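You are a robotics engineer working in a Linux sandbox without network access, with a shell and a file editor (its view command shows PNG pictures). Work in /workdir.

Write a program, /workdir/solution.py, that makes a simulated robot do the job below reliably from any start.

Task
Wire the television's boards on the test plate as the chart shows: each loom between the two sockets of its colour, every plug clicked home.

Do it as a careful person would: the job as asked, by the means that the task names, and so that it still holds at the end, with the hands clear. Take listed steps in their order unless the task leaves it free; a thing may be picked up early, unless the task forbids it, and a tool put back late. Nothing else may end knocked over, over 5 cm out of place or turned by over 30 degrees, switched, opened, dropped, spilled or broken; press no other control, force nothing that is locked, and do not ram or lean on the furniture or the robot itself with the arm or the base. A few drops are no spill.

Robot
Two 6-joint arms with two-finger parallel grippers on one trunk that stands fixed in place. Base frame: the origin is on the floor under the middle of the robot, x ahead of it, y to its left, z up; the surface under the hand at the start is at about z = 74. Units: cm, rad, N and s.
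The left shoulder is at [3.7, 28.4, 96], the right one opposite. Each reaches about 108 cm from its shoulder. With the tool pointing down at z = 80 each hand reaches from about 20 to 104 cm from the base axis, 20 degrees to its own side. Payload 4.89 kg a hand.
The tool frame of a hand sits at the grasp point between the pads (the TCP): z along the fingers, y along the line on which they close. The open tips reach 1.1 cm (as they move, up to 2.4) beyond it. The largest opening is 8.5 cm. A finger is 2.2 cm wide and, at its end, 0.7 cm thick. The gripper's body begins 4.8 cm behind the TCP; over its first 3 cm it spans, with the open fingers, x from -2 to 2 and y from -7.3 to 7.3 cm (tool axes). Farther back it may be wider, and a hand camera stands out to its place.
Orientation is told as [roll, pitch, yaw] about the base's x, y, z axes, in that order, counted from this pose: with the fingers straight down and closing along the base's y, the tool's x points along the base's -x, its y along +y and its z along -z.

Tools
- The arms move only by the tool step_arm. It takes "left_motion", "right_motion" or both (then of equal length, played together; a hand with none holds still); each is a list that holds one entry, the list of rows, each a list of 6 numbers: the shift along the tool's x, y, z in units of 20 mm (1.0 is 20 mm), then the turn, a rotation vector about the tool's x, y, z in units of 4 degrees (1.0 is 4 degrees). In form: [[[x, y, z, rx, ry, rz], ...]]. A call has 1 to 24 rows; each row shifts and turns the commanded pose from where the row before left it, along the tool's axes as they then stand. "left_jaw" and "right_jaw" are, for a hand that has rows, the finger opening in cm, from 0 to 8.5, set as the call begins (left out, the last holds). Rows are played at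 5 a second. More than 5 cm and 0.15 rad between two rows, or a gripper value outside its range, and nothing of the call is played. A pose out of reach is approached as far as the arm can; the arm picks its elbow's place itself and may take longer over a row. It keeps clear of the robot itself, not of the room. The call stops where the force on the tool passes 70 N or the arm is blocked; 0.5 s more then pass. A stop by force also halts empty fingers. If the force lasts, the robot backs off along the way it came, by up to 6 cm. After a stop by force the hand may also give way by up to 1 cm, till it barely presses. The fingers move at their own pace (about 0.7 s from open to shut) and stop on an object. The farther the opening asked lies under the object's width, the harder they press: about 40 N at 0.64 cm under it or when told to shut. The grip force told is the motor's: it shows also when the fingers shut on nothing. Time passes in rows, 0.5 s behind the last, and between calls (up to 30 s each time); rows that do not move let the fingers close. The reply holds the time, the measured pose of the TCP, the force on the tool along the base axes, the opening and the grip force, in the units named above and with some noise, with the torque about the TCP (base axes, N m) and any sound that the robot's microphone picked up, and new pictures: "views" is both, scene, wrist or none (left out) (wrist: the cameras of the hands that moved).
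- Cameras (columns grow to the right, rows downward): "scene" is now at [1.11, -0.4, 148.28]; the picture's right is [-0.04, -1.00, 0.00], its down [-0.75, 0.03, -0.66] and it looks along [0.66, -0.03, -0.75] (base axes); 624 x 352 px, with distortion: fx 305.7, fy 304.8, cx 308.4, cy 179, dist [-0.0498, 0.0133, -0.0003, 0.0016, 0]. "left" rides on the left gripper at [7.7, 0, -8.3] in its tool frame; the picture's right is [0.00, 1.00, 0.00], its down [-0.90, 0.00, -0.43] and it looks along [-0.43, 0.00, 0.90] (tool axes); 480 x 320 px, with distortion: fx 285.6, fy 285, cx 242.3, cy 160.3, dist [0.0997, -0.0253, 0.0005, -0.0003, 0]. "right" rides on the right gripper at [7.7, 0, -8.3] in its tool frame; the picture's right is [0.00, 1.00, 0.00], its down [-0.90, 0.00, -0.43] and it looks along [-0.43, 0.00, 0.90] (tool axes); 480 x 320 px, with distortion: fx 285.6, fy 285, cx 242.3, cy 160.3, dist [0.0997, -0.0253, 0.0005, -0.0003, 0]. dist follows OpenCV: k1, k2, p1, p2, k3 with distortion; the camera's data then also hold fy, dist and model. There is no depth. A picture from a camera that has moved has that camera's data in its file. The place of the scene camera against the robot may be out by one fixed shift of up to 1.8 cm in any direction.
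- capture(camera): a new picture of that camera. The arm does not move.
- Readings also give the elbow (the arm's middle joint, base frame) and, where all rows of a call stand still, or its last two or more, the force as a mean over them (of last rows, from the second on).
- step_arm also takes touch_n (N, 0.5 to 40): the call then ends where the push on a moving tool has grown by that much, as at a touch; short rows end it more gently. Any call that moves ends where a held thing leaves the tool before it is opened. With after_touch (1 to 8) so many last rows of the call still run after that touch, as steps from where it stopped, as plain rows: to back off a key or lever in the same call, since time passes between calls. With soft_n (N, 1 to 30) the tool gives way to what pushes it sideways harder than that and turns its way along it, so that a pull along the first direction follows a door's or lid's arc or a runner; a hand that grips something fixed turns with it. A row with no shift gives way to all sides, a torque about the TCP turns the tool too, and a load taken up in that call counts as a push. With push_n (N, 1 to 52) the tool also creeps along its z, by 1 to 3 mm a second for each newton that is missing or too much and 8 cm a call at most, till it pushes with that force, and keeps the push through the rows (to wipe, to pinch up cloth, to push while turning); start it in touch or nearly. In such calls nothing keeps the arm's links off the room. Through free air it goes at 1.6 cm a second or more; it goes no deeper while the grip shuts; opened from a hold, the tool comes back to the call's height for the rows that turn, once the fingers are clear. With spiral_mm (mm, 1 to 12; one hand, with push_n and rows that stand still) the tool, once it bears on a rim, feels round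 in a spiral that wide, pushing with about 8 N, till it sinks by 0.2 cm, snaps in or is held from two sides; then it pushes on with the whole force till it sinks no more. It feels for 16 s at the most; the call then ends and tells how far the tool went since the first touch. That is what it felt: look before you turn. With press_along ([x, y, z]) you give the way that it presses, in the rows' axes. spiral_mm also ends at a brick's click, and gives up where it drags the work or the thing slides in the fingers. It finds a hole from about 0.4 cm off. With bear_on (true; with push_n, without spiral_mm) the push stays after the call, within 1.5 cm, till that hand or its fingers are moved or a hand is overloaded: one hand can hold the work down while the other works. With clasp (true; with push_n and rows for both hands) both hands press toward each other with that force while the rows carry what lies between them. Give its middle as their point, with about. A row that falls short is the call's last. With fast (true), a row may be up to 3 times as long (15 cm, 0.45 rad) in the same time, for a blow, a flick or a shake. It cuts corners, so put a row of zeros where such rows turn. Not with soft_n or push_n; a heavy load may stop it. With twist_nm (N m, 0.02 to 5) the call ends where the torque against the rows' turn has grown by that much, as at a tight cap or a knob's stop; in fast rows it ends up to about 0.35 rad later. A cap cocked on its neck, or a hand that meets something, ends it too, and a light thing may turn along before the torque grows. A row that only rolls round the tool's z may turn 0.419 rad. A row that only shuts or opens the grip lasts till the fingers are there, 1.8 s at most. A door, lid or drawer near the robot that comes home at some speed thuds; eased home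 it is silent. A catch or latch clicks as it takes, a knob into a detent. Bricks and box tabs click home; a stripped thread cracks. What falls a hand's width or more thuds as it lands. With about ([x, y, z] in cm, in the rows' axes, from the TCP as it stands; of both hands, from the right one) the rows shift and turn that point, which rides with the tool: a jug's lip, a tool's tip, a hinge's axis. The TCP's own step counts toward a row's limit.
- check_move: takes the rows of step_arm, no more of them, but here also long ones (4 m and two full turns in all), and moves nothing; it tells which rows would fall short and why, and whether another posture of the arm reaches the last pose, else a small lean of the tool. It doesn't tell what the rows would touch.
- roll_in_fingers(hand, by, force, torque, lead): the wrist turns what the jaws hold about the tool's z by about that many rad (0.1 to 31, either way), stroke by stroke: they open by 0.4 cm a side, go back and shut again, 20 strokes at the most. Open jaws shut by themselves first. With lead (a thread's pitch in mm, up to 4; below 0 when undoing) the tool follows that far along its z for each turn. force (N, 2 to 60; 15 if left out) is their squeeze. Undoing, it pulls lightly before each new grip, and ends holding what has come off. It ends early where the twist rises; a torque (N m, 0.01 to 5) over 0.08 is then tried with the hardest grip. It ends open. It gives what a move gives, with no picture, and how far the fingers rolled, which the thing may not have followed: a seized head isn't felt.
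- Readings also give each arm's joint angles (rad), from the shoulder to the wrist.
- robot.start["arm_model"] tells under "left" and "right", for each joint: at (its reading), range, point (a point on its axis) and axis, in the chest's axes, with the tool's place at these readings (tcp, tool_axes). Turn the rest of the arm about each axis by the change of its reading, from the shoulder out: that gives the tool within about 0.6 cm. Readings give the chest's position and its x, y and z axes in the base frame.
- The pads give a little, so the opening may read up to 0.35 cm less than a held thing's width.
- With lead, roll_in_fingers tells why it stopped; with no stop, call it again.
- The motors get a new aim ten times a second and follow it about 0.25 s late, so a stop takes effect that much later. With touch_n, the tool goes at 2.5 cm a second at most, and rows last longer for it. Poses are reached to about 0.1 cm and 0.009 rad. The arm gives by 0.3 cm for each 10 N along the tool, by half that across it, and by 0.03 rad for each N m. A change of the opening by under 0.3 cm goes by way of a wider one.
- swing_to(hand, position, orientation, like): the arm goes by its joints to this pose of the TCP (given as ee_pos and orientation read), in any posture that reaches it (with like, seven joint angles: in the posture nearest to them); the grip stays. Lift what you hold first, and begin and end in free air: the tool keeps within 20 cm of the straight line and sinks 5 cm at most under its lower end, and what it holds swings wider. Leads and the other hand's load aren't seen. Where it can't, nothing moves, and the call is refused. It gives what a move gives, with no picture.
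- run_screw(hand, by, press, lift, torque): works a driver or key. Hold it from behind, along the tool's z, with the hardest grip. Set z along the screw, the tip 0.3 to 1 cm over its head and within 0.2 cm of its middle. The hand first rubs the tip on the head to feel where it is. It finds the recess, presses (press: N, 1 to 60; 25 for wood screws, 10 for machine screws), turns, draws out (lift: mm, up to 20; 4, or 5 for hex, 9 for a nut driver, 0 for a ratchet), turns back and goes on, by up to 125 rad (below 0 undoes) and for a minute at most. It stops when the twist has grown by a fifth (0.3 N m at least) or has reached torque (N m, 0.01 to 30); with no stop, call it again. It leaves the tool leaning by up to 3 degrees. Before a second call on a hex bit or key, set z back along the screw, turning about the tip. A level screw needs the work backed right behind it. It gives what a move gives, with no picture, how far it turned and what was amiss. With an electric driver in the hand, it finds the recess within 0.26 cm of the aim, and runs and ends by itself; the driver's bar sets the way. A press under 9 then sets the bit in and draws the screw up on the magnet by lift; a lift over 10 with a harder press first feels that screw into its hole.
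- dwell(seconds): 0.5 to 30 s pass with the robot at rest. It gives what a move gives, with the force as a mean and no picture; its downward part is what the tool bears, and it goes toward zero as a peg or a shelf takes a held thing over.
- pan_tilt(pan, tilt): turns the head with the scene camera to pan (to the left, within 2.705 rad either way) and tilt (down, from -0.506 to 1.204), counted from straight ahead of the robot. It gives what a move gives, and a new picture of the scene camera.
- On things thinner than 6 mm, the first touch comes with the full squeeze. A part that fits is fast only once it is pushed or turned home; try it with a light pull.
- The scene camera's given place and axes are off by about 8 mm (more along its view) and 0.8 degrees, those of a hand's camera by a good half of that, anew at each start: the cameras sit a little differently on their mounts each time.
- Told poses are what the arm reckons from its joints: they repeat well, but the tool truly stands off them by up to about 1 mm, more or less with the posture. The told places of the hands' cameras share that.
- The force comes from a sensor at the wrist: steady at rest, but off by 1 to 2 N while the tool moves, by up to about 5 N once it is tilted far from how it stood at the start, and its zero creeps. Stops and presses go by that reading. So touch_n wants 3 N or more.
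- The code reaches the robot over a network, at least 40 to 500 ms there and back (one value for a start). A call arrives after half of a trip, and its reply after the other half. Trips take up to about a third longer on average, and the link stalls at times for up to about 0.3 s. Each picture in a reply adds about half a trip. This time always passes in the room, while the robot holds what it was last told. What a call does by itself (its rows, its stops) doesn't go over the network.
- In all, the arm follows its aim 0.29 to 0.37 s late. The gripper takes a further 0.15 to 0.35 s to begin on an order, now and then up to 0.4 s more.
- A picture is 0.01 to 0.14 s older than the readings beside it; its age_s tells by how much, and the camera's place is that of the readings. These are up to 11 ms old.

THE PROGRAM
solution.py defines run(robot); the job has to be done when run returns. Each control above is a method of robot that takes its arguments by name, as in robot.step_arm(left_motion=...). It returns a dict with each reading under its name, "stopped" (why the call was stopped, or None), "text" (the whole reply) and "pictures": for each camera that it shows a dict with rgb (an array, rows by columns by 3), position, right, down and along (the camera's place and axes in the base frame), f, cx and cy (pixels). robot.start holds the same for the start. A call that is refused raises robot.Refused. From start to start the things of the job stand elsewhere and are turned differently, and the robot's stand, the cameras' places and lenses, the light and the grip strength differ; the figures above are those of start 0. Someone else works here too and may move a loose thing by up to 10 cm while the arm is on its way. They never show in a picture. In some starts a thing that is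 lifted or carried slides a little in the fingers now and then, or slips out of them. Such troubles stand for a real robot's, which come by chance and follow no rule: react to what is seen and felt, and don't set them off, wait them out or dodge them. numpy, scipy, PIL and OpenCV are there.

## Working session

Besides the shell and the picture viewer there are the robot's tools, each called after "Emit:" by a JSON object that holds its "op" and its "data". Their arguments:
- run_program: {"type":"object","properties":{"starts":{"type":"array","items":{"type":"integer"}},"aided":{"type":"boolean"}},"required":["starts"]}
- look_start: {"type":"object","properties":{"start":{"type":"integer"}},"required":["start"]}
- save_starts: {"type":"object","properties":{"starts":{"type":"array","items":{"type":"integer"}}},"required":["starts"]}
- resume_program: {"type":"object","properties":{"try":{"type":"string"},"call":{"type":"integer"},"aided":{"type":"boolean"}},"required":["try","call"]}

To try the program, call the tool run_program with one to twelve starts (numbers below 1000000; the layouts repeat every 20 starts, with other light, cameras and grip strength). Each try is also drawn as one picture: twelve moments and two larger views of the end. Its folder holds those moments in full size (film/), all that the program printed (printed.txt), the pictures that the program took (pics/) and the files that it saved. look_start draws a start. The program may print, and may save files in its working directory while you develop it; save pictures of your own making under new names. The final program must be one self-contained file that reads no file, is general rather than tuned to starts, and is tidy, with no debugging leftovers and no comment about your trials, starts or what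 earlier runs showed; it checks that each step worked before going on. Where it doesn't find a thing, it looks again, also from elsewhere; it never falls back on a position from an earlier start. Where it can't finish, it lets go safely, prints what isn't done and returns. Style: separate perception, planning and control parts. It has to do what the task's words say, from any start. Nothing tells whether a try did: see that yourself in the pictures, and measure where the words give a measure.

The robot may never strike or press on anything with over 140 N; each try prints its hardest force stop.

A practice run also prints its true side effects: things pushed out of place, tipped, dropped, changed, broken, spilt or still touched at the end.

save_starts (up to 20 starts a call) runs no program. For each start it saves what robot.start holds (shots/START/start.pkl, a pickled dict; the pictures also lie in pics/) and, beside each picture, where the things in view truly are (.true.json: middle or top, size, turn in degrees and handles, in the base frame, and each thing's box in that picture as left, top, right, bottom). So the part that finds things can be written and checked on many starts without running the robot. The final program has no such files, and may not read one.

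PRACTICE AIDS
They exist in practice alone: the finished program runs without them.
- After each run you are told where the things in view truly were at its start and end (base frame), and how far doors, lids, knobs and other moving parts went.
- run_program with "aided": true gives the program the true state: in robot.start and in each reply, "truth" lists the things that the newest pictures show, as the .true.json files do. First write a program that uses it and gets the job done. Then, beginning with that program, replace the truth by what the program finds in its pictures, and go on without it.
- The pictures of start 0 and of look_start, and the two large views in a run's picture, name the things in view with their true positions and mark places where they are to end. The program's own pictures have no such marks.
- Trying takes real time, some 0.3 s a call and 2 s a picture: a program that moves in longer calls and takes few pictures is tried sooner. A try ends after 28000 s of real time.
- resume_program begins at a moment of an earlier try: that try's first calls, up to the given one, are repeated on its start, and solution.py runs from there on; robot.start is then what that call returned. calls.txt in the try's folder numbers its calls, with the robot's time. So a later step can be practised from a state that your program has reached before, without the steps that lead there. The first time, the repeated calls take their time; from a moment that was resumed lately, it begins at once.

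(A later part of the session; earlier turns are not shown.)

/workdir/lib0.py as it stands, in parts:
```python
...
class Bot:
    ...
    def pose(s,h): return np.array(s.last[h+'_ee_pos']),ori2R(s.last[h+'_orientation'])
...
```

View /workdir/tmp/a.png

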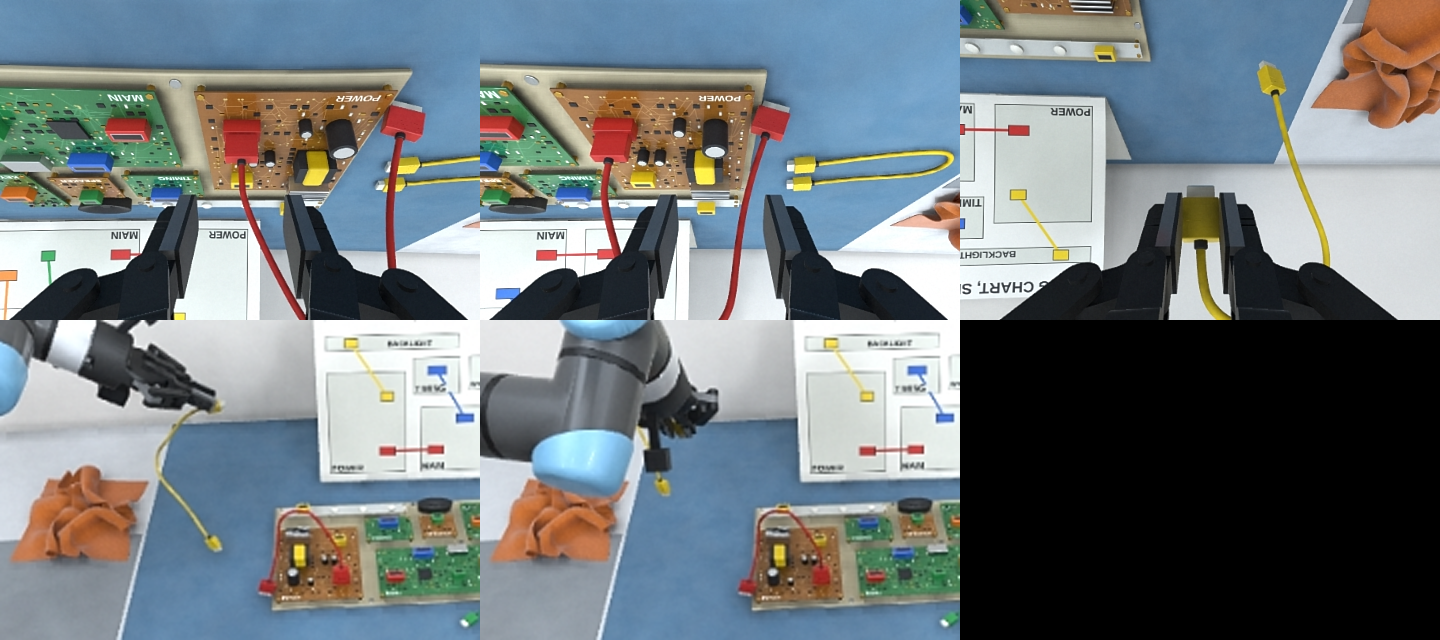

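```bash
cd /workdir; cat > tmp/mos.py <<'E'
import pickle,numpy as np,cv2
def cam(n,d='003_start0'): 
    r=pickle.load(open(f'runs/{d}/{n}.pkl','rb')); return list(r['pictures'].values())[0]
def rect(p,z,xs,ys):
    X,Y=np.meshgrid(xs,ys,indexing='ij')
    P=np.stack([X,Y,np.full_like(X,z)],-1)-p['position']
    u=P@p['right']/(P@p['along']); v=P@p['down']/(P@p['along'])
    k=p['dist']; r2=u*u+v*v; f=1+k[0]*r2+k[1]*r2*r2
    im=cv2.remap(p['rgb'],(u*f*p['f']+p['cx']).astype('f4'),(v*f*p['fy']+p['cy']).astype('f4'),cv2.INTER_CUBIC)
    im[r2>1.2]=0
    return im
xs=np.arange(88,60,-1/30); ys=np.arange(10,-33,-1/30)
a=rect(cam('a0'),75.1,xs,ys); b=rect(cam('b2'),75.1,xs,ys); c=rect(cam('b1'),75.1,xs,ys)
m=(ys<-15)[None,:]&(xs>73)[:,None]; a[m]=b[m]
m=(ys<-15)[None,:]&(xs<=73)[:,None]; a[m]=c[m]
a=np.ascontiguousarray(a[...,::-1])
for x in range(62,88,2): cv2.line(a,(0,(88-x)*30),(25,(88-x)*30),(0,255,255)); cv2.putText(a,str(x),(25,(88-x)*30+4),0,.45,(0,255,255))
for y in range(8,-33,-2): cv2.line(a,((10-y)*30,0),((10-y)*30,25),(0,255,255)); cv2.putText(a,str(y),((10-y)*30-8,38),0,.45,(0,255,255))
cv2.imwrite('tmp/a.png',a)
z=lambda im,x,y,w,h:cv2.resize(im[y:y+h,x:x+w,::-1],(400,400*h//w),interpolation=cv2.INTER_CUBIC)
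cv2.imwrite('tmp/b.png',np.hstack([z(cam('pre','005_start0')['rgb'],200,180,160,120)[:300],z(cam('a3')['rgb'],390,85,80,60),z(cam('near','006_start0')['rgb'],185,135,133,100)[:300],z(cam('a2')['rgb'],0,75,80,60)]))
E
python3 tmp/mos.py
```

```text
(no output)
```

View /workdir/tmp/a.png

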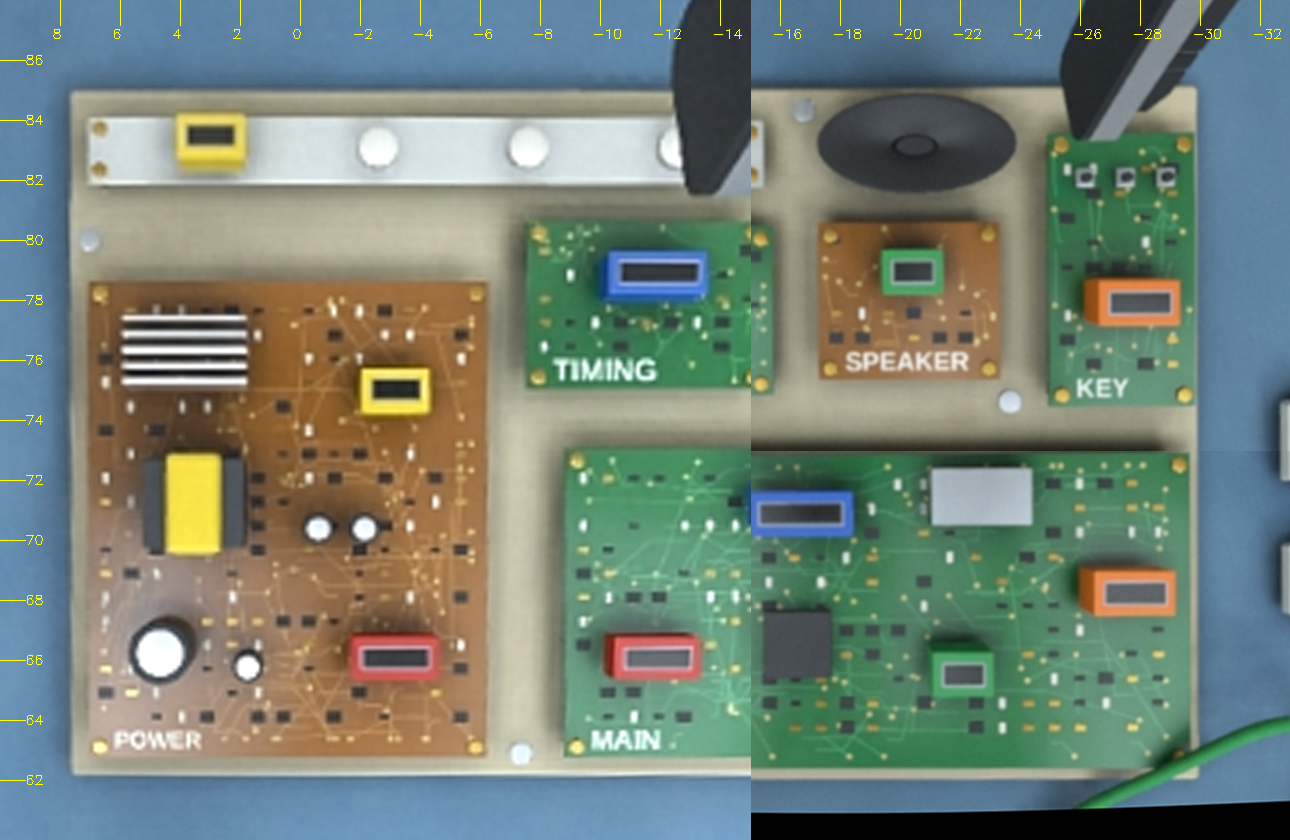

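View /workdir/tmp/b.png

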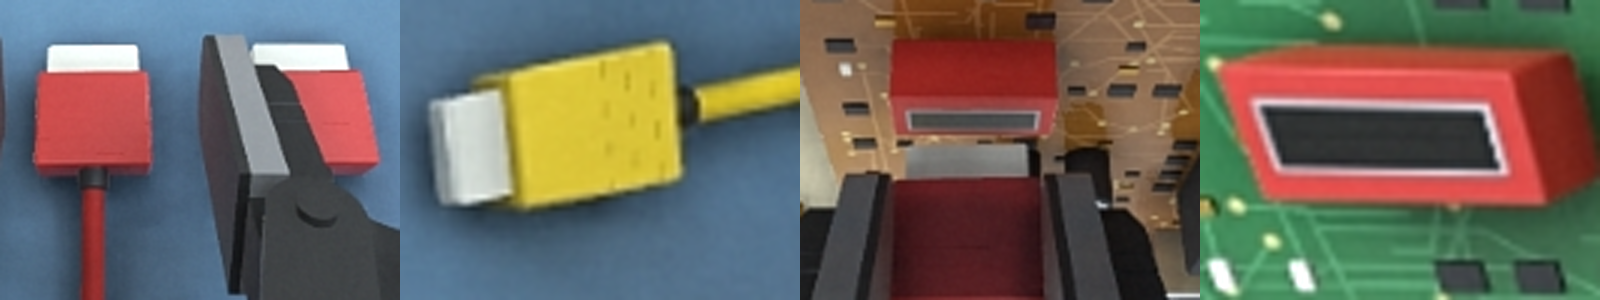

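```bash
mkdir -p /workdir/src; cd /workdir/src; cat > a_head.py <<'E'
"""Wire the television's boards: five looms, ten plugs, each clicked into a socket of its colour.

The plugs lie flat and the sockets face up, so a plug is taken by its narrow sides with the
hand leaning over its lead, turned tongue-down and pressed home.  The loom's other plug is
stood on its tongue on the way, and is then fetched from there.

Parts: the workpieces' shapes, PERCEPTION, PLANNING, CONTROL, THE JOB.  Units: cm, rad, N.
"""
import math
from dataclasses import dataclass

import cv2
import numpy as np
from scipy.optimize import least_squares
from scipy.spatial.transform import Rotation

X, Y, Z = np.eye(3)
HANDS = ("left", "right")
TABLE_Z = 74.0

# The test plate in its own frame: origin on the table under its middle, axes as on the chart.
PLATE_HALF = (11.5, 19.0)
BOARD_Z = 1.1
GREEN_BOARDS = ((-10.9, -0.5, -18.4, 2.4), (1.4, 7.0, -4.5, 3.7), (0.9, 10.0, -18.6, -13.7))
BROWN_BOARDS = ((-10.8, 5.0, 5.0, 18.2), (1.8, 7.0, -12.1, -6.1))
# Middles of the socket mouths; the first of each pair is wired first.
SOCKETS = {
    "orange": ((4.3, -16.3, 2.55), (-5.1, -15.9, 2.55)),
    "green": ((5.3, -9.1, 2.55), (-7.7, -10.7, 2.55)),
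    "blue": ((5.0, -0.3, 2.55), (-2.6, -5.5, 2.55)),
    "yellow": ((9.5, 14.2, 2.1), (1.2, 8.2, 2.55)),
    "red": ((-7.5, -0.2, 2.55), (-7.5, 8.2, 2.55)),
}

# A plug in its own frame: x out of its broad face, y across its width, z towards the tongue.
PLUG_WIDTH = {"orange": 2.1, "green": 1.5, "blue": 2.8, "yellow": 1.8, "red": 2.4}
PLUG_HALF_THICK = 0.5
PLUG_BACK, PLUG_FRONT, PLUG_TIP = -1.35, 0.65, 1.35


def unit(v):
    v = np.asarray(v, float)
    return v / np.linalg.norm(v)


def turn(rotvec):
    return Rotation.from_rotvec(rotvec).as_matrix()


def rotvec_of(matrix):
    return Rotation.from_matrix(matrix).as_rotvec()


@dataclass(frozen=True)
class Pose:
    """A frame: its origin p and the matrix R whose columns are its axes."""
    p: np.ndarray
    R: np.ndarray

    def __matmul__(self, other):
        return Pose(self.p + self.R @ other.p, self.R @ other.R)

    def inverse(self):
        return Pose(-self.R.T @ self.p, self.R.T)

    def apply(self, points):
        return np.asarray(points, float) @ self.R.T + self.p

    def local(self, points):
        return (np.asarray(points, float) - self.p) @ self.R

    def shifted(self, by):
        return Pose(self.p + by, self.R)

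    def nudged(self, twist):
        """Shifted by twist[:3] and turned by twist[3:], both in its own axes."""
        return self @ Pose(np.asarray(twist[:3], float), turn(twist[3:]))

    def towards(self, other, share):
        spin = turn(share * rotvec_of(self.R.T @ other.R))
        return Pose(self.p + share * (other.p - self.p), self.R @ spin)

    def gap(self, other):
        """Distance and angle to another pose."""
        return (float(np.linalg.norm(other.p - self.p)),
                float(np.linalg.norm(rotvec_of(self.R.T @ other.R))))


E
cat > b_plate.py <<'E'
# =============================================================================================
# PERCEPTION
# =============================================================================================

class View:
    """A picture with its camera; `mount` corrects the camera's told place, in its own axes."""

    def __init__(self, picture, mount=None):
        self.rgb = np.asarray(picture["rgb"], np.float32)
        axes = np.column_stack([picture["right"], picture["down"], picture["along"]])
        self.told = Pose(np.asarray(picture["position"], float), Rotation.from_matrix(axes).as_matrix())
        self.pose = self.told if mount is None else self.told.nudged(mount)
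        self.focal = np.array([picture["f"], picture.get("fy", picture["f"])], float)
        self.centre = np.array([picture["cx"], picture["cy"]], float)
        self.dist = np.asarray(picture.get("dist", np.zeros(5)), float)
        self.size = np.array(self.rgb.shape[1::-1])

    def project(self, points, pose=None):
        """Pixels of base-frame points; those behind or far beside the lens land off the picture."""
        q = (pose or self.pose).local(points)
        depth = np.maximum(q[..., 2], 1e-3)
        x, y = q[..., 0] / depth, q[..., 1] / depth
        r2 = np.minimum(x * x + y * y, 1.6)
        k1, k2, p1, p2, k3 = self.dist
        gain = 1 + r2 * (k1 + r2 * (k2 + r2 * k3))
        x, y = np.clip(x, -3, 3), np.clip(y, -3, 3)
        u = x * gain + 2 * p1 * x * y + p2 * (r2 + 2 * x * x)
        v = y * gain + p1 * (r2 + 2 * y * y) + 2 * p2 * x * y
        return np.stack([u, v], -1) * self.focal + self.centre

    def rays(self, pixels):
        """Base-frame directions of the rays through pixels, scaled to a depth of one."""
        lens = np.array([[self.focal[0], 0, self.centre[0]], [0, self.focal[1], self.centre[1]], [0, 0, 1]])
        flat = cv2.undistortPoints(np.asarray(pixels, float).reshape(-1, 1, 2), lens, self.dist)[:, 0]
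        return np.column_stack([flat, np.ones(len(flat))]) @ self.pose.R.T

    def shows(self, pixels, margin=0):
        return np.all((pixels >= margin) & (pixels <= self.size - 1 - margin), axis=-1)

    def scale_at(self, point):
        """Pixels per cm at a point."""
        return self.focal[0] / max(self.pose.local(point)[2], 1.0)


def sample(image, pixels):
    """Bilinear readings of an image at an array of pixels; zero off the picture."""
    shape = pixels.shape[:-1]
    flat = pixels.reshape(-1, 2).astype(np.float32)
    count = len(flat)
    flat = np.concatenate([flat, np.zeros((-count % 1024, 2), np.float32)]).reshape(-1, 1024, 2)
    out = cv2.remap(image, flat, None, cv2.INTER_LINEAR, borderMode=cv2.BORDER_CONSTANT)
    return out.reshape((-1,) + image.shape[2:])[:count].reshape(shape + image.shape[2:])


def level_grid(frame, xs, ys, z=0.0):
    gx, gy = np.meshgrid(xs, ys, indexing="ij")
    return frame.apply(np.stack([gx, gy, np.full_like(gx, z)], -1))


def colourness(rgb, colour):
    """How strongly pixels lean towards a loom's colour; about zero for white, grey and black."""
    r, g, b = rgb[..., 0], rgb[..., 1], rgb[..., 2]
    return {"red": r - g, "orange": r - b, "yellow": (r + g) / 2 - b,
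            "green": g - (r + b) / 2, "blue": b - r}[colour]


def plate_pose(x, y, yaw, z=TABLE_Z):
    return Pose(np.array([x, y, z]), turn(yaw * Z))


def find_plate(view):
    """Rough pose of the plate, from the pattern of its green and brown boards; or None."""
    cell = 0.4
    xs, ys = np.arange(25, 125, cell), np.arange(-70, 70, cell)
    top = sample(view.rgb, view.project(level_grid(plate_pose(0, 0, 0), xs, ys, BOARD_Z)))
    r, g, b = np.moveaxis(top / (top.sum(-1, keepdims=True) + 40), -1, 0)
    seen = np.dstack([np.clip(g - np.maximum(r, b), 0, 0.08), np.clip(r - g - 0.03, 0, 0.08)])
    reach = np.arange(-26, 26.01, cell)
    best = (0.55, None)
    for yaw in np.radians(np.arange(-24, 25, 2)):
        at = level_grid(plate_pose(0, 0, -yaw), reach[22:-22], reach)
        pattern = np.zeros(at.shape[:2] + (2,), np.float32)
        for layer, boards in enumerate((GREEN_BOARDS, BROWN_BOARDS)):
            for x0, x1, y0, y1 in boards:
                pattern[(at[..., 0] > x0) & (at[..., 0] < x1) & (at[..., 1] > y0) & (at[..., 1] < y1), layer] = 1
        match = cv2.matchTemplate(seen.astype(np.float32), pattern, cv2.TM_CCOEFF_NORMED)
        i, j = np.unravel_index(np.argmax(match), match.shape)
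        if match[i, j] > best[0]:
            best = (match[i, j], plate_pose(xs[i] - reach[22], ys[j] - reach[0], yaw))
    return best[1]


def mouth_match(view, plate, colour, mouth, reach, cell):
    """Likeness to a socket's top (a coloured frame round a grey mouth) for shifts up to `reach`."""
    half_x, half_y = 0.40, PLUG_WIDTH[colour] / 2 - 0.07
    nx, ny, n = round((half_x + 0.2) / cell), round((half_y + 0.19) / cell), round(reach / cell)
    gx, gy = np.meshgrid(np.arange(-nx, nx + 1) * cell, np.arange(-ny, ny + 1) * cell, indexing="ij")
    soft = 0.9 / view.scale_at(plate.apply(mouth))
    pattern = -(1 + np.tanh((half_x - abs(gx)) / soft)) * (1 + np.tanh((half_y - abs(gy)) / soft))
    points = level_grid(plate, mouth[0] + np.arange(-nx - n, nx + n + 1) * cell,
                        mouth[1] + np.arange(-ny - n, ny + n + 1) * cell, mouth[2])
    seen = sample(colourness(view.rgb, colour), view.project(points))
    seen = np.maximum(seen, 0).astype(np.float32)
    pattern = (pattern - pattern.mean()).astype(np.float32)
    depth = cv2.matchTemplate(seen, pattern, cv2.TM_CCORR) / np.sum(pattern ** 2) * 4
    return cv2.matchTemplate(seen, pattern, cv2.TM_CCOEFF_NORMED) * np.clip(depth / 20, 0, 1)


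def all_sockets():
    return [(colour, k, np.array(mouth)) for colour, pair in SOCKETS.items() for k, mouth in enumerate(pair)]


def align_plate(view, plate, reach=4.0):
    """The plate shifted and turned to where its sockets show in a view from above."""
    cell = 0.1
    maps = [(mouth, cv2.dilate(np.maximum(mouth_match(view, plate, colour, mouth, reach + 1.5, cell), 0) ** 3,
                               np.ones((5, 5))))
            for colour, _, mouth in all_sockets()]
    n, rim = round(reach / cell), round(1.5 / cell)
    best = (-1, None)
    for yaw in np.radians(np.arange(-4, 4.1, 0.5)):
        total = 0
        for mouth, match in maps:
            i, j = rim + np.round((turn(yaw * Z) @ mouth - mouth)[:2] / cell).astype(int)
            total = total + match[i:i + 2 * n + 1, j:j + 2 * n + 1]
        total = cv2.blur(total, (3, 3))
        i, j = np.unravel_index(np.argmax(total), total.shape)
        if total[i, j] > best[0]:
            best = (total[i, j], plate.nudged([(i - n) * cell, (j - n) * cell, 0, 0, 0, yaw]))
    return best[1]


def spot_mouths(view, plate, reach, wanted=None):
    """{(colour, index): pixel} of the empty socket mouths seen within `reach` of their places."""
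    cell, found = 0.03, {}
    for colour, k, mouth in all_sockets():
        centre = plate.apply(mouth)
        scale = view.scale_at(centre)
        if (wanted is not None and (colour, k) not in wanted) or unit(view.pose.p - centre)[2] < 0.4:
            continue
        if not view.shows(view.project(centre), scale * (PLUG_WIDTH[colour] / 2 + 0.4)):
            continue
        match = mouth_match(view, plate, colour, mouth, reach, cell)
        i, j = np.unravel_index(np.argmax(match), match.shape)
        if match[i, j] < 0.75 or min(i, j) == 0 or max(i, j) == len(match) - 1:
            continue
        peak = [k0 + 0.5 * (a - c) / min(a - 2 * b + c, -1e-9)
                for k0, (a, b, c) in ((i, match[i - 1:i + 2, j]), (j, match[i, j - 1:j + 2]))]
        shift = (np.array(peak) - len(match) // 2) * cell
        found[colour, k] = view.project(plate.apply(mouth + np.append(shift, 0)))
    return found


class Survey:
    """The plate's pose and the hand cameras' true mounts, fitted to all sightings of sockets."""

    def __init__(self, plate):
        self.plate = plate
        self.mount = {hand: np.zeros(6) for hand in HANDS}
        self.sightings = []

    def add(self, hand, view, mouths):
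        if len(mouths) >= 2:
            places = np.array([SOCKETS[colour][k] for colour, k in mouths])
            self.sightings.append((hand, view, places, np.array(list(mouths.values()))))

    def count(self, hand):
        return sum(1 for sighting in self.sightings if sighting[0] == hand)

    def solve(self):
        """Refit; each view may stand a little off its told pose, as the arm does."""
        def misfit(x):
            plate = plate_pose(*x[:4])
            mounts = dict(zip(HANDS, x[4:16].reshape(2, 6)))
            out = [[(x[3] - TABLE_Z) / 0.15], x[4:16] / np.tile([0.5] * 3 + [0.01] * 3, 2) * 0.5]
            for (hand, view, places, pixels), slack in zip(self.sightings, x[16:].reshape(-1, 3)):
                camera = view.told.nudged(mounts[hand]).shifted(slack)
                out += [(view.project(plate.apply(places), camera) - pixels).ravel() / 0.4, slack / 0.05]
            return np.concatenate(out)

        first = np.concatenate([self.plate.p[:2], [rotvec_of(self.plate.R)[2], self.plate.p[2]],
                                *self.mount.values(), np.zeros(3 * len(self.sightings))])
        x = least_squares(misfit, first, loss="soft_l1", x_scale="jac").x
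        self.plate = plate_pose(*x[:4])
        self.mount = dict(zip(HANDS, x[4:16].reshape(2, 6)))
        self.residual = misfit(x)


E
cat > d_kin.py <<'E'
# =============================================================================================
# PLANNING
# =============================================================================================

TOOL_DOWN = np.diag([-1.0, 1.0, -1.0])
CAMERA_AT = np.array([7.7, 0.0, -8.3])
CAMERA_ALONG = unit([-0.43, 0.0, 0.90])


def tool_axes(yaw, lean, roll=0.0):
    """Tool axes with the fingers pointing down and, by `lean`, towards the heading `yaw`."""
    return turn(yaw * Z) @ turn(roll * X) @ turn(-lean * Y) @ TOOL_DOWN


def camera_pose(target, distance, axes):
    """The tool pose with these axes from which the hand camera looks at `target`."""
    return Pose(np.asarray(target, float) - axes @ (CAMERA_ALONG * distance + CAMERA_AT), axes)


class Kinematics:
    """One arm's chain of joints, from the model that the robot tells."""

    def __init__(self, start, hand):
        model = start["arm_model"][hand]
        chest = Pose(np.asarray(start["chest position"], float), np.asarray(start["chest axes"], float).T)
        self.joints = [k for k, axis in enumerate(model["axis"]) if any(axis)]
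        self.zero = np.array(model["at"])[self.joints]
        self.limits = np.array(model["range"])[self.joints]
        self.points = chest.apply(np.array(model["point"])[self.joints])
        self.axes = np.array([unit(chest.R @ model["axis"][k]) for k in self.joints])
        axes = Rotation.from_matrix(chest.R @ np.array(model["tool_axes"]).T).as_matrix()
        self.tool = Pose(chest.apply(model["tcp"]), axes)

    def forward(self, angles):
        """The tool pose, and a point on each joint's axis with that axis."""
        frame, points, axes = Pose(np.zeros(3), np.eye(3)), [], []
        spins = turn(self.axes * (angles - self.zero)[:, None])
        for point, axis, spin in zip(self.points, self.axes, spins):
            points.append(frame.apply(point))
            axes.append(frame.R @ axis)
            frame = frame @ Pose(point - spin @ point, spin)
        return frame @ self.tool, np.array(points), np.array(axes)

    def solve(self, pose, angles):
        """Joint angles for a pose, in the posture of `angles` and clear of the limits; or None."""
        angles = np.array(angles, float)
        for _ in range(25):
            tool, points, axes = self.forward(angles)
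            error = np.concatenate([(pose.p - tool.p) / 30, rotvec_of(pose.R @ tool.R.T)])
            if np.abs(error).max() < 1e-3:
                free = np.minimum(angles - self.limits[:, 0], self.limits[:, 1] - angles)
                return angles if free.min() > 0.08 and free[2] > 0.25 and 0.25 < angles[4] < 2.85 else None
            jacobian = np.vstack([np.cross(axes, tool.p - points).T / 30, axes.T])
            step = jacobian.T @ np.linalg.solve(jacobian @ jacobian.T + 1e-3 * np.eye(6), error)
            angles += step / max(1.0, np.abs(step).max() / 0.4)
        return None


E
cat > ../tmp/t1.py <<'E'
import sys,pickle,time
exec(open('src/a_head.py').read()+open('src/b_plate.py').read()+open('src/d_kin.py').read())
np.set_printoptions(precision=2,suppress=True,linewidth=200)
for s in range(20):
    d=pickle.load(open(f'shots/{s}/start.pkl','rb'))
    t=time.time(); pl=find_plate(View(d['pictures']['scene']))
    out=[s,None if pl is None else (pl.p[:2],round(math.degrees(rotvec_of(pl.R)[2]),1)),round(time.time()-t,2)]
    for h in HANDS:
        v=View(d['pictures'][h]); p2=align_plate(v,pl); m=spot_mouths(v,p2,0.6)
        out+=[h,p2.p[:2],round(math.degrees(rotvec_of(p2.R)[2]),1),len(m)]
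    print(*out)
E
cd ..; python3 tmp/t1.py
```

```text
0 (array([77.4, -8.8]), 0.0) 0.16 left [ 73.6 -11. ] -0.5 2 right [ 73.6 -11.6] 0.0 2
1 (array([74.2,  3.2]), -2.0) 0.14 left [73.84  4.31] 0.0 7 right [72.89  2.85] 0.5 6
2 (array([74.6,  9.6]), 0.0) 0.13 left [73.   9.6] -0.5 6 right [73.9  9. ] 1.0 2
3 (array([75. ,  3.6]), 0.0) 0.13 left [74.2  3.5] 1.0 7 right [74.3  3.3] -1.5 4
4 (array([64.6,  3.6]), 0.0) 0.13 left [64.1  4.5] 0.0 5 right [67.   3.6] 3.5 1
5 (array([63. ,  5.2]), 0.0) 0.13 left [64.   3.2] 0.0 7 right [63.7  4.7] 1.0 7
6 (array([67.8,  0.4]), 0.0) 0.13 left [68.2 -0.9] 0.0 6 right [68.7 -0.8] -0.5 6
7 (array([76.2, -0.4]), 0.0) 0.13 left [78.9 -1.8] 0.0 5 right [79.1 -0.9] 0.5 5
8 (array([56.6,  4.4]), 0.0) 0.12 left [58.7  4.2] 0.0 7 right [58.3  3.9] 0.0 4
9 (array([65., -6.]), 0.0) 0.13 left [63.4 -5.7] 0.0 7 right [63.8 -6.1] 0.5 6
10 (array([66.6, -2. ]), 0.0) 0.13 left [68.2 -1.6] 0.0 6 right [68.4 -1. ] 0.0 5
11 (array([67.4, -5.6]), 2.0) 0.13 left [68.71 -5.75] 0.5 5 right [68.72 -6.05] 0.0 3
12 (array([68.6,  8. ]), 0.0) 0.13 left [68.5  8.9] -0.5 6 right [68.4  9.3] 1.0 6
13 (array([64.6, 10. ]), 0.0) 0.12 left [63.4  8.7] 0.0 7 right [63.4  9. ] 0.0 10
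14 (array([67. , -6.8]), 0.0) 0.12 left [69.  -6.6] 0.0 6 right [69.2 -5.4] 0.0 6
15 (array([59.8,  5.6]), 2.0) 0.13 left [58.28  3.35] -1.5 2 right [58.99  3.07] 0.0 5
16 (array([71. , -0.8]), 0.0) 0.13 left [73.9 -2. ] 0.0 8 right [73.4 -1.7] 0.5 3
17 (array([72.6,  8. ]), 0.0) 0.13 left [73.6  9.3] -1.0 4 right [74.2  9. ] 0.0 3
18 (array([69. ,  3.6]), 0.0) 0.13 left [68.7  3.5] 0.5 7 right [68.6  4.5] 0.5 5
19 (array([64.2,  7.6]), 0.0) 0.13 left [63.7  7.8] 0.0 5 right [63.7  9.5] 0.0 6
```

```bash
cd /workdir/src; cat > f_arm.py <<'E'
# =============================================================================================
# CONTROL
# =============================================================================================

class Trouble(Exception):
    """A step did not work."""


def between(start, end, step=3.0, angle=0.12):
    """Evenly spaced poses from one pose (left out) to another."""
    distance, spin = start.gap(end)
    count = max(1, math.ceil(distance / step), math.ceil(spin / angle))
    return [start.towards(end, (k + 1) / count) for k in range(count)]


class Arm:
    """One arm: keeps its commanded pose and turns lists of poses into rows."""

    def __init__(self, robot, hand, readings):
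        self.robot, self.hand, self.readings = robot, hand, readings
        self.side = 1 if hand == "left" else -1
        self.model = Kinematics(robot.start, hand)
        self.aim = self.pose
        self.sounds = ""

    @property
    def pose(self):
        spin = Rotation.from_euler("xyz", self.readings[self.hand + "_orientation"]).as_matrix()
        return Pose(np.array(self.readings[self.hand + "_ee_pos"], float), spin @ TOOL_DOWN)

    @property
    def angles(self):
        return np.array(self.readings[self.hand + "_joint angles"])[self.model.joints]

    @property
    def force(self):
        return np.array(self.readings[self.hand + "_wrist_force"], float)

    @property
    def opening(self):
        return self.readings[self.hand + "_grip_width"]

    def follow(self, poses, jaw=None, rest=0, **feel):
        """Play poses, one a row, then `rest` still rows.  Returns why it stopped early, or None."""
        poses = list(poses)
        poses += [poses[-1] if poses else self.aim] * rest
        for first in range(0, len(poses), 24):
            rows = []
            for pose in poses[first:first + 24]:
                step = self.aim.inverse() @ pose
                rows.append([float(v) for v in (*step.p / 2, *np.degrees(rotvec_of(step.R)) / 4)])
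                self.aim = pose
            order = {self.hand + "_motion": [rows], **feel}
            if jaw is not None:
                order[self.hand + "_jaw"] = float(jaw)
            reply = self.robot.step_arm(**order)
            self.readings.update(reply)
            self.sounds += "".join(line for line in reply["text"].splitlines() if "heard" in line)
            stopped = reply["stopped"] or ("out of reach" if "out of reach" in reply["text"] else None)
            if stopped or "push_n" in feel:
                self.aim = self.pose
            if stopped:
                return stopped
        return None

    def move(self, pose, step=3.0, angle=0.12, **options):
        return self.follow(between(self.aim, pose, step, angle), **options)

    def grip(self, jaw):
        self.follow([], jaw=jaw, rest=6)

    def picture(self):
        reply = self.robot.capture(camera=self.hand)
        self.readings.update(reply)
        return reply["pictures"][self.hand]


E
cat > ../dev.py <<'E'
import pickle, time as _time
np.set_printoptions(precision=2,suppress=True,linewidth=200)
class Spy:
    def __init__(s,robot):
        s.robot=robot; s.start=robot.start; s.Refused=robot.Refused; s.truth=robot.start.get('truth'); s.n=0; s.tag=''; s.log=[]; s.extra={}
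    def __getattr__(s,name):
        f=getattr(s.robot,name)
        def g(**kw):
            r=f(**kw); s.n+=1
            if r.get('truth'): s.truth=r['truth']
            if name=='step_arm':
                ex=[l for l in r['text'].split('\n') if not l.startswith(('left_','right_','chest','head pan','time','left joints','right joints'))]
                if ex or r['stopped']: print('      [%d]'%s.n,[e[:200] for e in ex])
            for c,p in (r.get('pictures') or {}).items():
                q=dict(p); q['tag']=s.tag; q['cam']=c; q['truth']=r.get('truth'); q['read']={k:v for k,v in r.items() if k not in('pictures','text','truth')}; q.update(s.extra)
                pickle.dump(q,open('p%03d_%s.pkl'%(s.n,s.tag),'wb'))
            return r
        return g
    def things(s,pre):
        t=s.truth['things'] if isinstance(s.truth,dict) else s.truth
        return [x for x in t if x['name'].startswith(pre)]
E
cat > ../body.py <<'E'
def grasp_on(plug,theta,up=0.46):
    th=np.radians(theta); a,n=plug.R[:,2],plug.R[:,0]
    z=np.sin(th)*a-np.cos(th)*n; x=np.cos(th)*a+np.sin(th)*n
    return Pose(plug.p+up*n-2.44*z,np.column_stack([x,np.cross(z,x),z]))
def plug_pose(c,a,n): return Pose(np.array(c,float),np.column_stack([n,np.cross(a,n),a]))
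def run(robot):
    robot=Spy(robot); rd=dict(robot.start); T0={c:[np.array(x['centre']) for x in robot.things(c+' plug')] for c in SOCKETS}
    arms={h:Arm(robot,h,rd) for h in HANDS}
    sv=Survey(find_plate(View(robot.start['pictures']['scene'])))
    D=np.radians
    def park(arm): arm.move(Pose(np.array([52,48*arm.side,106.]),TOOL_DOWN),jaw=8.5)
    for a in arms.values(): park(a)
    for h,arm in arms.items():
        s=arm.side; robot.tag='cal'
        for k,(tgt,dist,ax) in enumerate([((0,4*s,2.5),30,tool_axes(0,0)),((-4,6*s,2.5),18,tool_axes(0,D(30))),((2,6*s,2.5),19,tool_axes(D(-35*s),0)),((0,7*s,2.5),19,tool_axes(D(45*s),D(-15))),((0,7*s,2.5),20,tool_axes(D(90*s),D(-55)))]):
            arm.move(camera_pose(sv.plate.apply(tgt),dist,ax),rest=2)
            v=View(arm.picture(),sv.mount[h])
            pl=align_plate(v,sv.plate,7) if k==0 else sv.plate
            m=spot_mouths(v,pl,0.9)
            if k==0 and h=='left': sv.plate=pl
            sv.add(h,v,m); sv.solve()
            print(h,k,len(m),sv.plate.p,np.degrees(rotvec_of(sv.plate.R)[2]).round(2),sv.mount[h][:3],np.degrees(sv.mount[h][3:]),np.sqrt(np.mean(sv.residual**2)).round(2))
        arm.move(arm.aim.shifted(12*Z)); park(arm)
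    robot.extra={'plate':(sv.plate.p,sv.plate.R),'mount':dict(sv.mount)}
    P=sv.plate
    LAND={'orange':((1.0,-22.5),-1),'green':((2.5,-14.5),-1),'blue':((0.5,-5.5),-1),'yellow':((6.5,7),-1),'red':((-8.5,5.5),1)}
    LAND={'orange':((0.5,-10.5),1),'green':((1.5,-3),1),'blue':((2.5,5),1),'yellow':((6.5,7),-1),'red':((-8.5,5.),1)}
    for c in SOCKETS:
        arm=arms['left' if c in('red','yellow') else 'right']; s=arm.side
        land,side=LAND[c]
        p0,p1=T0[c]; w=unit((p1-p0)*[1,1,0]); a=np.cross(w,Z)
        if a[1]*s>0: a=-a
        ytool=np.cross(a,Z)
        me=p0 if (p1-p0)@ytool*side>0 else p1
        g=grasp_on(plug_pose(me,a,Z),55)
        robot.tag=c+'_flat'
        arm.move(camera_pose((p0+p1)/2,24,tool_axes(D(90*s),D(-25))),jaw=8.5,rest=2); arm.picture()
        arm.move(g.shifted(5*Z-3*a),rest=2); arm.picture()
        arm.move(g.shifted(1.5*Z),jaw=PLUG_WIDTH[c]+1.3,rest=3)
        arm.move(g,step=0.4,touch_n=5); arm.grip(0)
        robot.tag=c+'_held'
        arm.move(g.shifted(4*Z),step=1.5,rest=2); arm.picture()
        arm.move(Pose(np.append(g.p[:2],106),g.R),step=2)
        seat=plug_pose(P.apply(SOCKETS[c][0])+0.65*Z,-Z,-P.R[:,0]); gi=grasp_on(seat,55)
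        over=P.apply([land[0]-2,land[1]-5.5*side,1.1+1.35+12.5])-seat.p
        arm.move(gi.shifted(over+15*Z),step=2,angle=0.08,rest=3)
        robot.tag=c+'_hang'
        arm.move(gi.shifted(over+3*Z),step=1.5,rest=5); arm.picture()
        print(c,'hang',[(x['centre']-P.p,x['yaw'],x['tilt']) for x in robot.things(c+' plug')])
        arm.move(gi.shifted(over-4*Z),step=1)
        robot.tag=c+'_over'
        arm.move(gi.shifted(3*Z),step=1,rest=2); arm.picture()
        arm.move(gi.shifted(0.9*Z),step=1,rest=2); arm.sounds=''
        arm.follow([],rest=5,push_n=22,spiral_mm=4,press_along=[float(v) for v in arm.aim.R.T@-Z])
        print(c,'ins',arm.pose.p-gi.p,arm.force,arm.sounds)
        arm.move(arm.pose.shifted(0.4*Z),rest=2); arm.aim=arm.pose
        arm.grip(PLUG_WIDTH[c]+1.5)
        arm.move(arm.aim.nudged([0,0,-8,0,0,0]))
        robot.tag=c+'_stand'
        L=P.apply([*land,2.5])
        arm.move(camera_pose(L,19,tool_axes(0,D(35))).shifted(0*Z),jaw=8.5,rest=2); arm.picture()
        print(c,'stand',[(x['centre']-P.p,x['yaw'],x['tilt']) for x in robot.things(c+' plug')])
        arm.move(camera_pose(L,24,tool_axes(D(-30*s),D(25))),rest=2); arm.picture()
        arm.move(camera_pose(L,28,tool_axes(D(30*s),D(10))),rest=2); arm.picture()
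        arm.move(Pose(np.append(arm.aim.p[:2],104),arm.aim.R)); park(arm)
    robot.tag='end'; robot.capture(camera='scene')
E
cd ..; cat src/a_head.py src/b_plate.py src/d_kin.py src/f_arm.py dev.py body.py > solution.py
```

```text
(no output)
```

Emit:
{"op": "run_program", "data": {"starts": [5,12], "aided": true}}

```text
start 5: the program ran to its end; ended at 394 s after 177 calls; force stops 0; side effects: none; picture: runs/009_start5/film.png
truly, at the start (base frame, cm): red loom middle [54.1, 38.7, 74.3]; red plug middle [50.5, 30.9, 74.5], turned -85.0 degrees; red plug middle [55.0, 30.2, 74.5], turned -148.0 degrees; yellow loom middle [62.1, 34.5, 74.3]; yellow plug middle [59.1, 26.5, 74.5], turned 53.0 degrees; yellow plug middle [63.7, 26.1, 74.5], turned 101.0 degrees; blue loom middle [61.9, -29.6, 74.3]; blue plug middle [60.3, -21.2, 74.5], turned 79.0 degrees; blue plug middle [64.9, -21.5, 74.5], turned 97.0 degrees; green loom middle [47.3, -23.6, 74.3]; green plug middle [40.5, -18.4, 74.5], turned -35.0 degrees; green plug middle [44.1, -15.6, 74.5], turned -66.0 degrees; orange loom middle [75.7, -26.3, 74.3]; orange plug middle [73.6, -18.0, 74.5], turned 9.0 degrees; orange plug middle [78.2, -18.1, 74.5], turned -118.0 degrees; wiring chart middle [89.0, 10.8, 87.3], turned -88.0 degrees
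truly, at the end (base frame, cm): red loom middle [59.6, 6.8, 84.2]; red plug middle [56.1, 8.7, 76.8], turned 166.0 degrees; red plug middle [56.0, 3.5, 77.4], turned -180.0 degrees; yellow loom middle [78.8, 18.5, 81.4]; yellow plug middle [72.9, 18.0, 77.3], turned -178.0 degrees; yellow plug middle [73.8, 14.1, 76.4], turned -125.0 degrees; blue loom middle [73.9, 1.1, 81.7]; blue plug middle [68.5, 3.5, 77.3], turned 180.0 degrees; blue plug middle [71.3, 6.5, 76.3], turned 134.0 degrees; green loom middle [74.5, -4.1, 81.3]; green plug middle [69.0, -5.0, 77.3], turned 180.0 degrees; green plug middle [68.8, -1.4, 75.7], turned 110.0 degrees; orange loom middle [73.5, -12.0, 81.8]; orange plug middle [68.0, -12.0, 77.4], turned 180.0 degrees; orange plug middle [68.3, -9.1, 75.9], turned 115.0 degrees; screen cloth middle [75.9, 57.8, 75.3], its own corners [[64.1, 47.4, 74.1], [85.2, 47.4, 74.1], [86.9, 67.1, 74.4], [65.1, 67.6, 74.2]], 43% lying open
0.37  0.61] [ 0.89 -0.13 -0.  ] 2.72
right 4 5 [63.57  3.88 74.23] 0.53 [-0.12  0.33  0.67] [ 0.84 -0.11  0.1 ] 2.72
orange hang [(array([ -1.37, -15.88,  17.87]), 179.0, 1), (array([  4.23, -12.88,   3.87]), 87.0, 17)]
      [45] ['the right tool went since the first touch: [-0.14, 0.16, -0.79]', 'heard: snap', 'stopped in row 5 (right hand): it sank and bears again, or is held from two sides; the commanded pose is now the measured one']
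orange ins [-0.12  0.34 -0.26] [-0.3  0.2  2. ] heard: snap
orange stand [(array([  4.43, -15.88,   3.17]), 180.0, 2), (array([  4.73, -12.98,   1.67]), 115.0, 57)]
green hang [(array([-0.47, -8.48, 18.27]), 180.0, 1), (array([ 4.43, -5.08,  4.27]), 96.0, 17)]
      [75] ['the right tool went since the first touch: [-0.12, 0.09, -0.7]', 'heard: snap', 'stopped in row 5 (right hand): it sank and bears again, or is held from two sides; the commanded pose is now the measured one']
green ins [-0.17  0.19 -0.26] [0.8 0.1 2.1] heard: snap
green stand [(array([ 5.43, -8.88,  3.07]), 180.0, 2), (array([ 5.23, -5.28,  1.47]), 110.0, 62)]
blue hang [(array([ 0.63, -0.48, 18.17]), 180.0, 1), (array([7.53, 0.72, 2.77]), 46.0, 18)]
      [105] ['the right tool went since the first touch: [-0.48, -0.11, -0.8]', 'heard: snap', 'stopped in row 5 (right hand): it sank and bears again, or is held from two sides; the commanded pose is now the measured one']
blue ins [-0.41 -0.09 -0.23] [0.4 0.1 1.3] heard: snap
blue stand [(array([ 4.93, -0.38,  3.07]), 180.0, 2), (array([7.73, 2.62, 2.07]), 134.0, 54)]
yellow hang [(array([ 4.13, 12.52, 17.67]), -178.0, 2), (array([9.83, 9.82, 3.27]), -80.0, 17)]
      [135] ['the left tool went since the first touch: [0.25, -0.17, -0.73]', 'heard: snap', 'stopped in row 5 (left hand): it sank and bears again, or is held from two sides; the commanded pose is now the measured one']
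yellow ins [ 0.01 -0.26  0.32] [ 0.4 -0.1  2.3] heard: snap
yellow stand [(array([ 9.33, 14.12,  3.07]), -178.0, 1), (array([10.23, 10.22,  2.17]), -125.0, 63)]
red hang [(array([-8.37,  4.52,  5.67]), 154.0, 15), (array([-10.27,  -0.58,  18.07]), -178.0, 1)]
      [165] ['the left tool went since the first touch: [-0.58, -0.11, -0.78]', 'heard: snap', 'stopped in row 5 (left hand): it sank and bears again, or is held from two sides; the commanded pose is now the measured one']
red ins [-0.45 -0.15 -0.29] [ 0.2 -0.1  2.2] heard: snap
red stand [(array([-7.47,  4.82,  2.57]), 166.0, 34), (array([-7.57, -0.38,  3.17]), -180.0, 1)]

start 12: the program ran to its end; ended at 399 s after 177 calls; force stops 0; side effects: none; picture: runs/009_start12/film.png
truly, at the start (base frame, cm): red loom middle [57.5, 41.3, 74.3]; red plug middle [54.2, 33.3, 74.5], turned -83.0 degrees; red plug middle [58.8, 32.8, 74.5], turned -146.0 degrees; yellow loom middle [81.6, 41.7, 74.3]; yellow plug middle [80.2, 33.2, 74.5], turned 64.0 degrees; yellow plug middle [84.8, 33.7, 74.5], turned 112.0 degrees; blue loom middle [67.2, -27.1, 74.3]; blue plug middle [65.0, -18.8, 74.5], turned 83.0 degrees; blue plug middle [69.6, -18.9, 74.5], turned 102.0 degrees; green loom middle [53.5, -25.7, 74.3]; green plug middle [55.5, -17.4, 74.5], turned -100.0 degrees; green plug middle [59.5, -19.6, 74.5], turned -132.0 degrees; orange loom middle [78.4, -26.9, 74.3]; orange plug middle [77.4, -18.4, 74.5], turned 3.0 degrees; orange plug middle [81.9, -19.1, 74.5], turned -124.0 degrees
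truly, at the end (base frame, cm): red loom middle [63.9, 12.4, 83.9]; red plug middle [60.6, 12.6, 76.1], turned 164.0 degrees; red plug middle [60.9, 8.5, 77.4], turned -179.0 degrees; yellow loom middle [83.5, 23.7, 81.5]; yellow plug middle [77.8, 23.0, 77.3], turned -179.0 degrees; yellow plug middle [80.1, 18.2, 75.6], turned -146.0 degrees; blue loom middle [79.0, 6.3, 81.8]; blue plug middle [73.5, 8.5, 77.4], turned 179.0 degrees; blue plug middle [76.3, 11.5, 76.4], turned 132.0 degrees; green loom middle [79.7, -2.3, 81.4]; green plug middle [74.0, 0.0, 77.3], turned -177.0 degrees; green plug middle [76.6, 2.5, 76.3], turned 135.0 degrees; orange loom middle [78.5, -7.7, 81.6]; orange plug middle [73.0, -7.0, 77.4], turned 180.0 degrees; orange plug middle [73.7, -4.2, 75.9], turned 111.0 degrees
0.66 -0.28  0.12] 2.54
right 4 6 [68.53  8.86 74.23] 0.71 [-0.43  0.24 -0.93] [ 0.46 -0.13  0.1 ] 2.53
orange hang [(array([ -1.23, -15.96,  18.07]), -180.0, 1), (array([  4.87, -13.46,   3.67]), 73.0, 17)]
      [45] ['the right tool went since the first touch: [-0.17, 0.3, -0.77]', 'heard: snap', 'stopped in row 5 (right hand): it sank and bears again, or is held from two sides; the commanded pose is now the measured one']
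orange ins [-0.21  0.37 -0.29] [-0.1  1.6  3.4] heard: snap
orange stand [(array([  4.47, -15.86,   3.17]), 180.0, 2), (array([  5.17, -13.06,   1.67]), 111.0, 56)]
green hang [(array([-0.23, -8.46, 18.37]), 179.0, 0), (array([ 7.27, -8.06,  2.47]), 28.0, 19)]
      [75] ['the right tool went since the first touch: [-0.16, 0.03, -0.79]', 'heard: snap', 'stopped in row 5 (right hand): it sank and bears again, or is held from two sides; the commanded pose is now the measured one']
green ins [-0.17  0.05 -0.37] [-0.4  0.5  3.6] heard: snap
green stand [(array([ 5.47, -8.86,  3.07]), -177.0, 2), (array([ 8.07, -6.36,  2.07]), 135.0, 53)]
blue hang [(array([ 0.47, -0.46, 18.17]), -180.0, 1), (array([7.27, 1.04, 2.97]), 51.0, 17)]
      [105] ['the right tool went since the first touch: [-0.36, -0.18, -0.86]', 'heard: snap', 'stopped in row 5 (right hand): it sank and bears again, or is held from two sides; the commanded pose is now the measured one']
blue ins [-0.38 -0.06 -0.35] [-0.2  0.8  2.5] heard: snap
blue stand [(array([ 4.97, -0.36,  3.17]), 179.0, 2), (array([7.77, 2.64, 2.17]), 132.0, 51)]
yellow hang [(array([ 4.27, 12.54, 17.77]), -179.0, 1), (array([10.37, 10.24,  3.37]), -73.0, 17)]
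      [135] ['the left tool went since the first touch: [-0.15, -0.28, -0.76]', 'heard: snap', 'stopped in row 5 (left hand): it sank and bears again, or is held from two sides; the commanded pose is now the measured one']
yellow ins [-0.1  -0.26  0.32] [ 0.3 -0.1  2.4] heard: snap
yellow stand [(array([ 9.27, 14.14,  3.07]), -179.0, 3), (array([11.57,  9.34,  1.37]), -146.0, 53)]
red hang [(array([-8.53,  4.44,  5.67]), 155.0, 15), (array([-10.33,  -0.66,  18.07]), -179.0, 0)]
      [165] ['the left tool went since the first touch: [-0.55, -0.06, -0.79]', 'heard: snap', 'stopped in row 5 (left hand): it sank and bears again, or is held from two sides; the commanded pose is now the measured one']
red ins [-0.45 -0.17 -0.25] [-0.3  0.3  2. ] heard: snap
red stand [(array([-7.93,  3.74,  1.87]), 164.0, 34), (array([-7.63, -0.36,  3.17]), -179.0, 3)]
```

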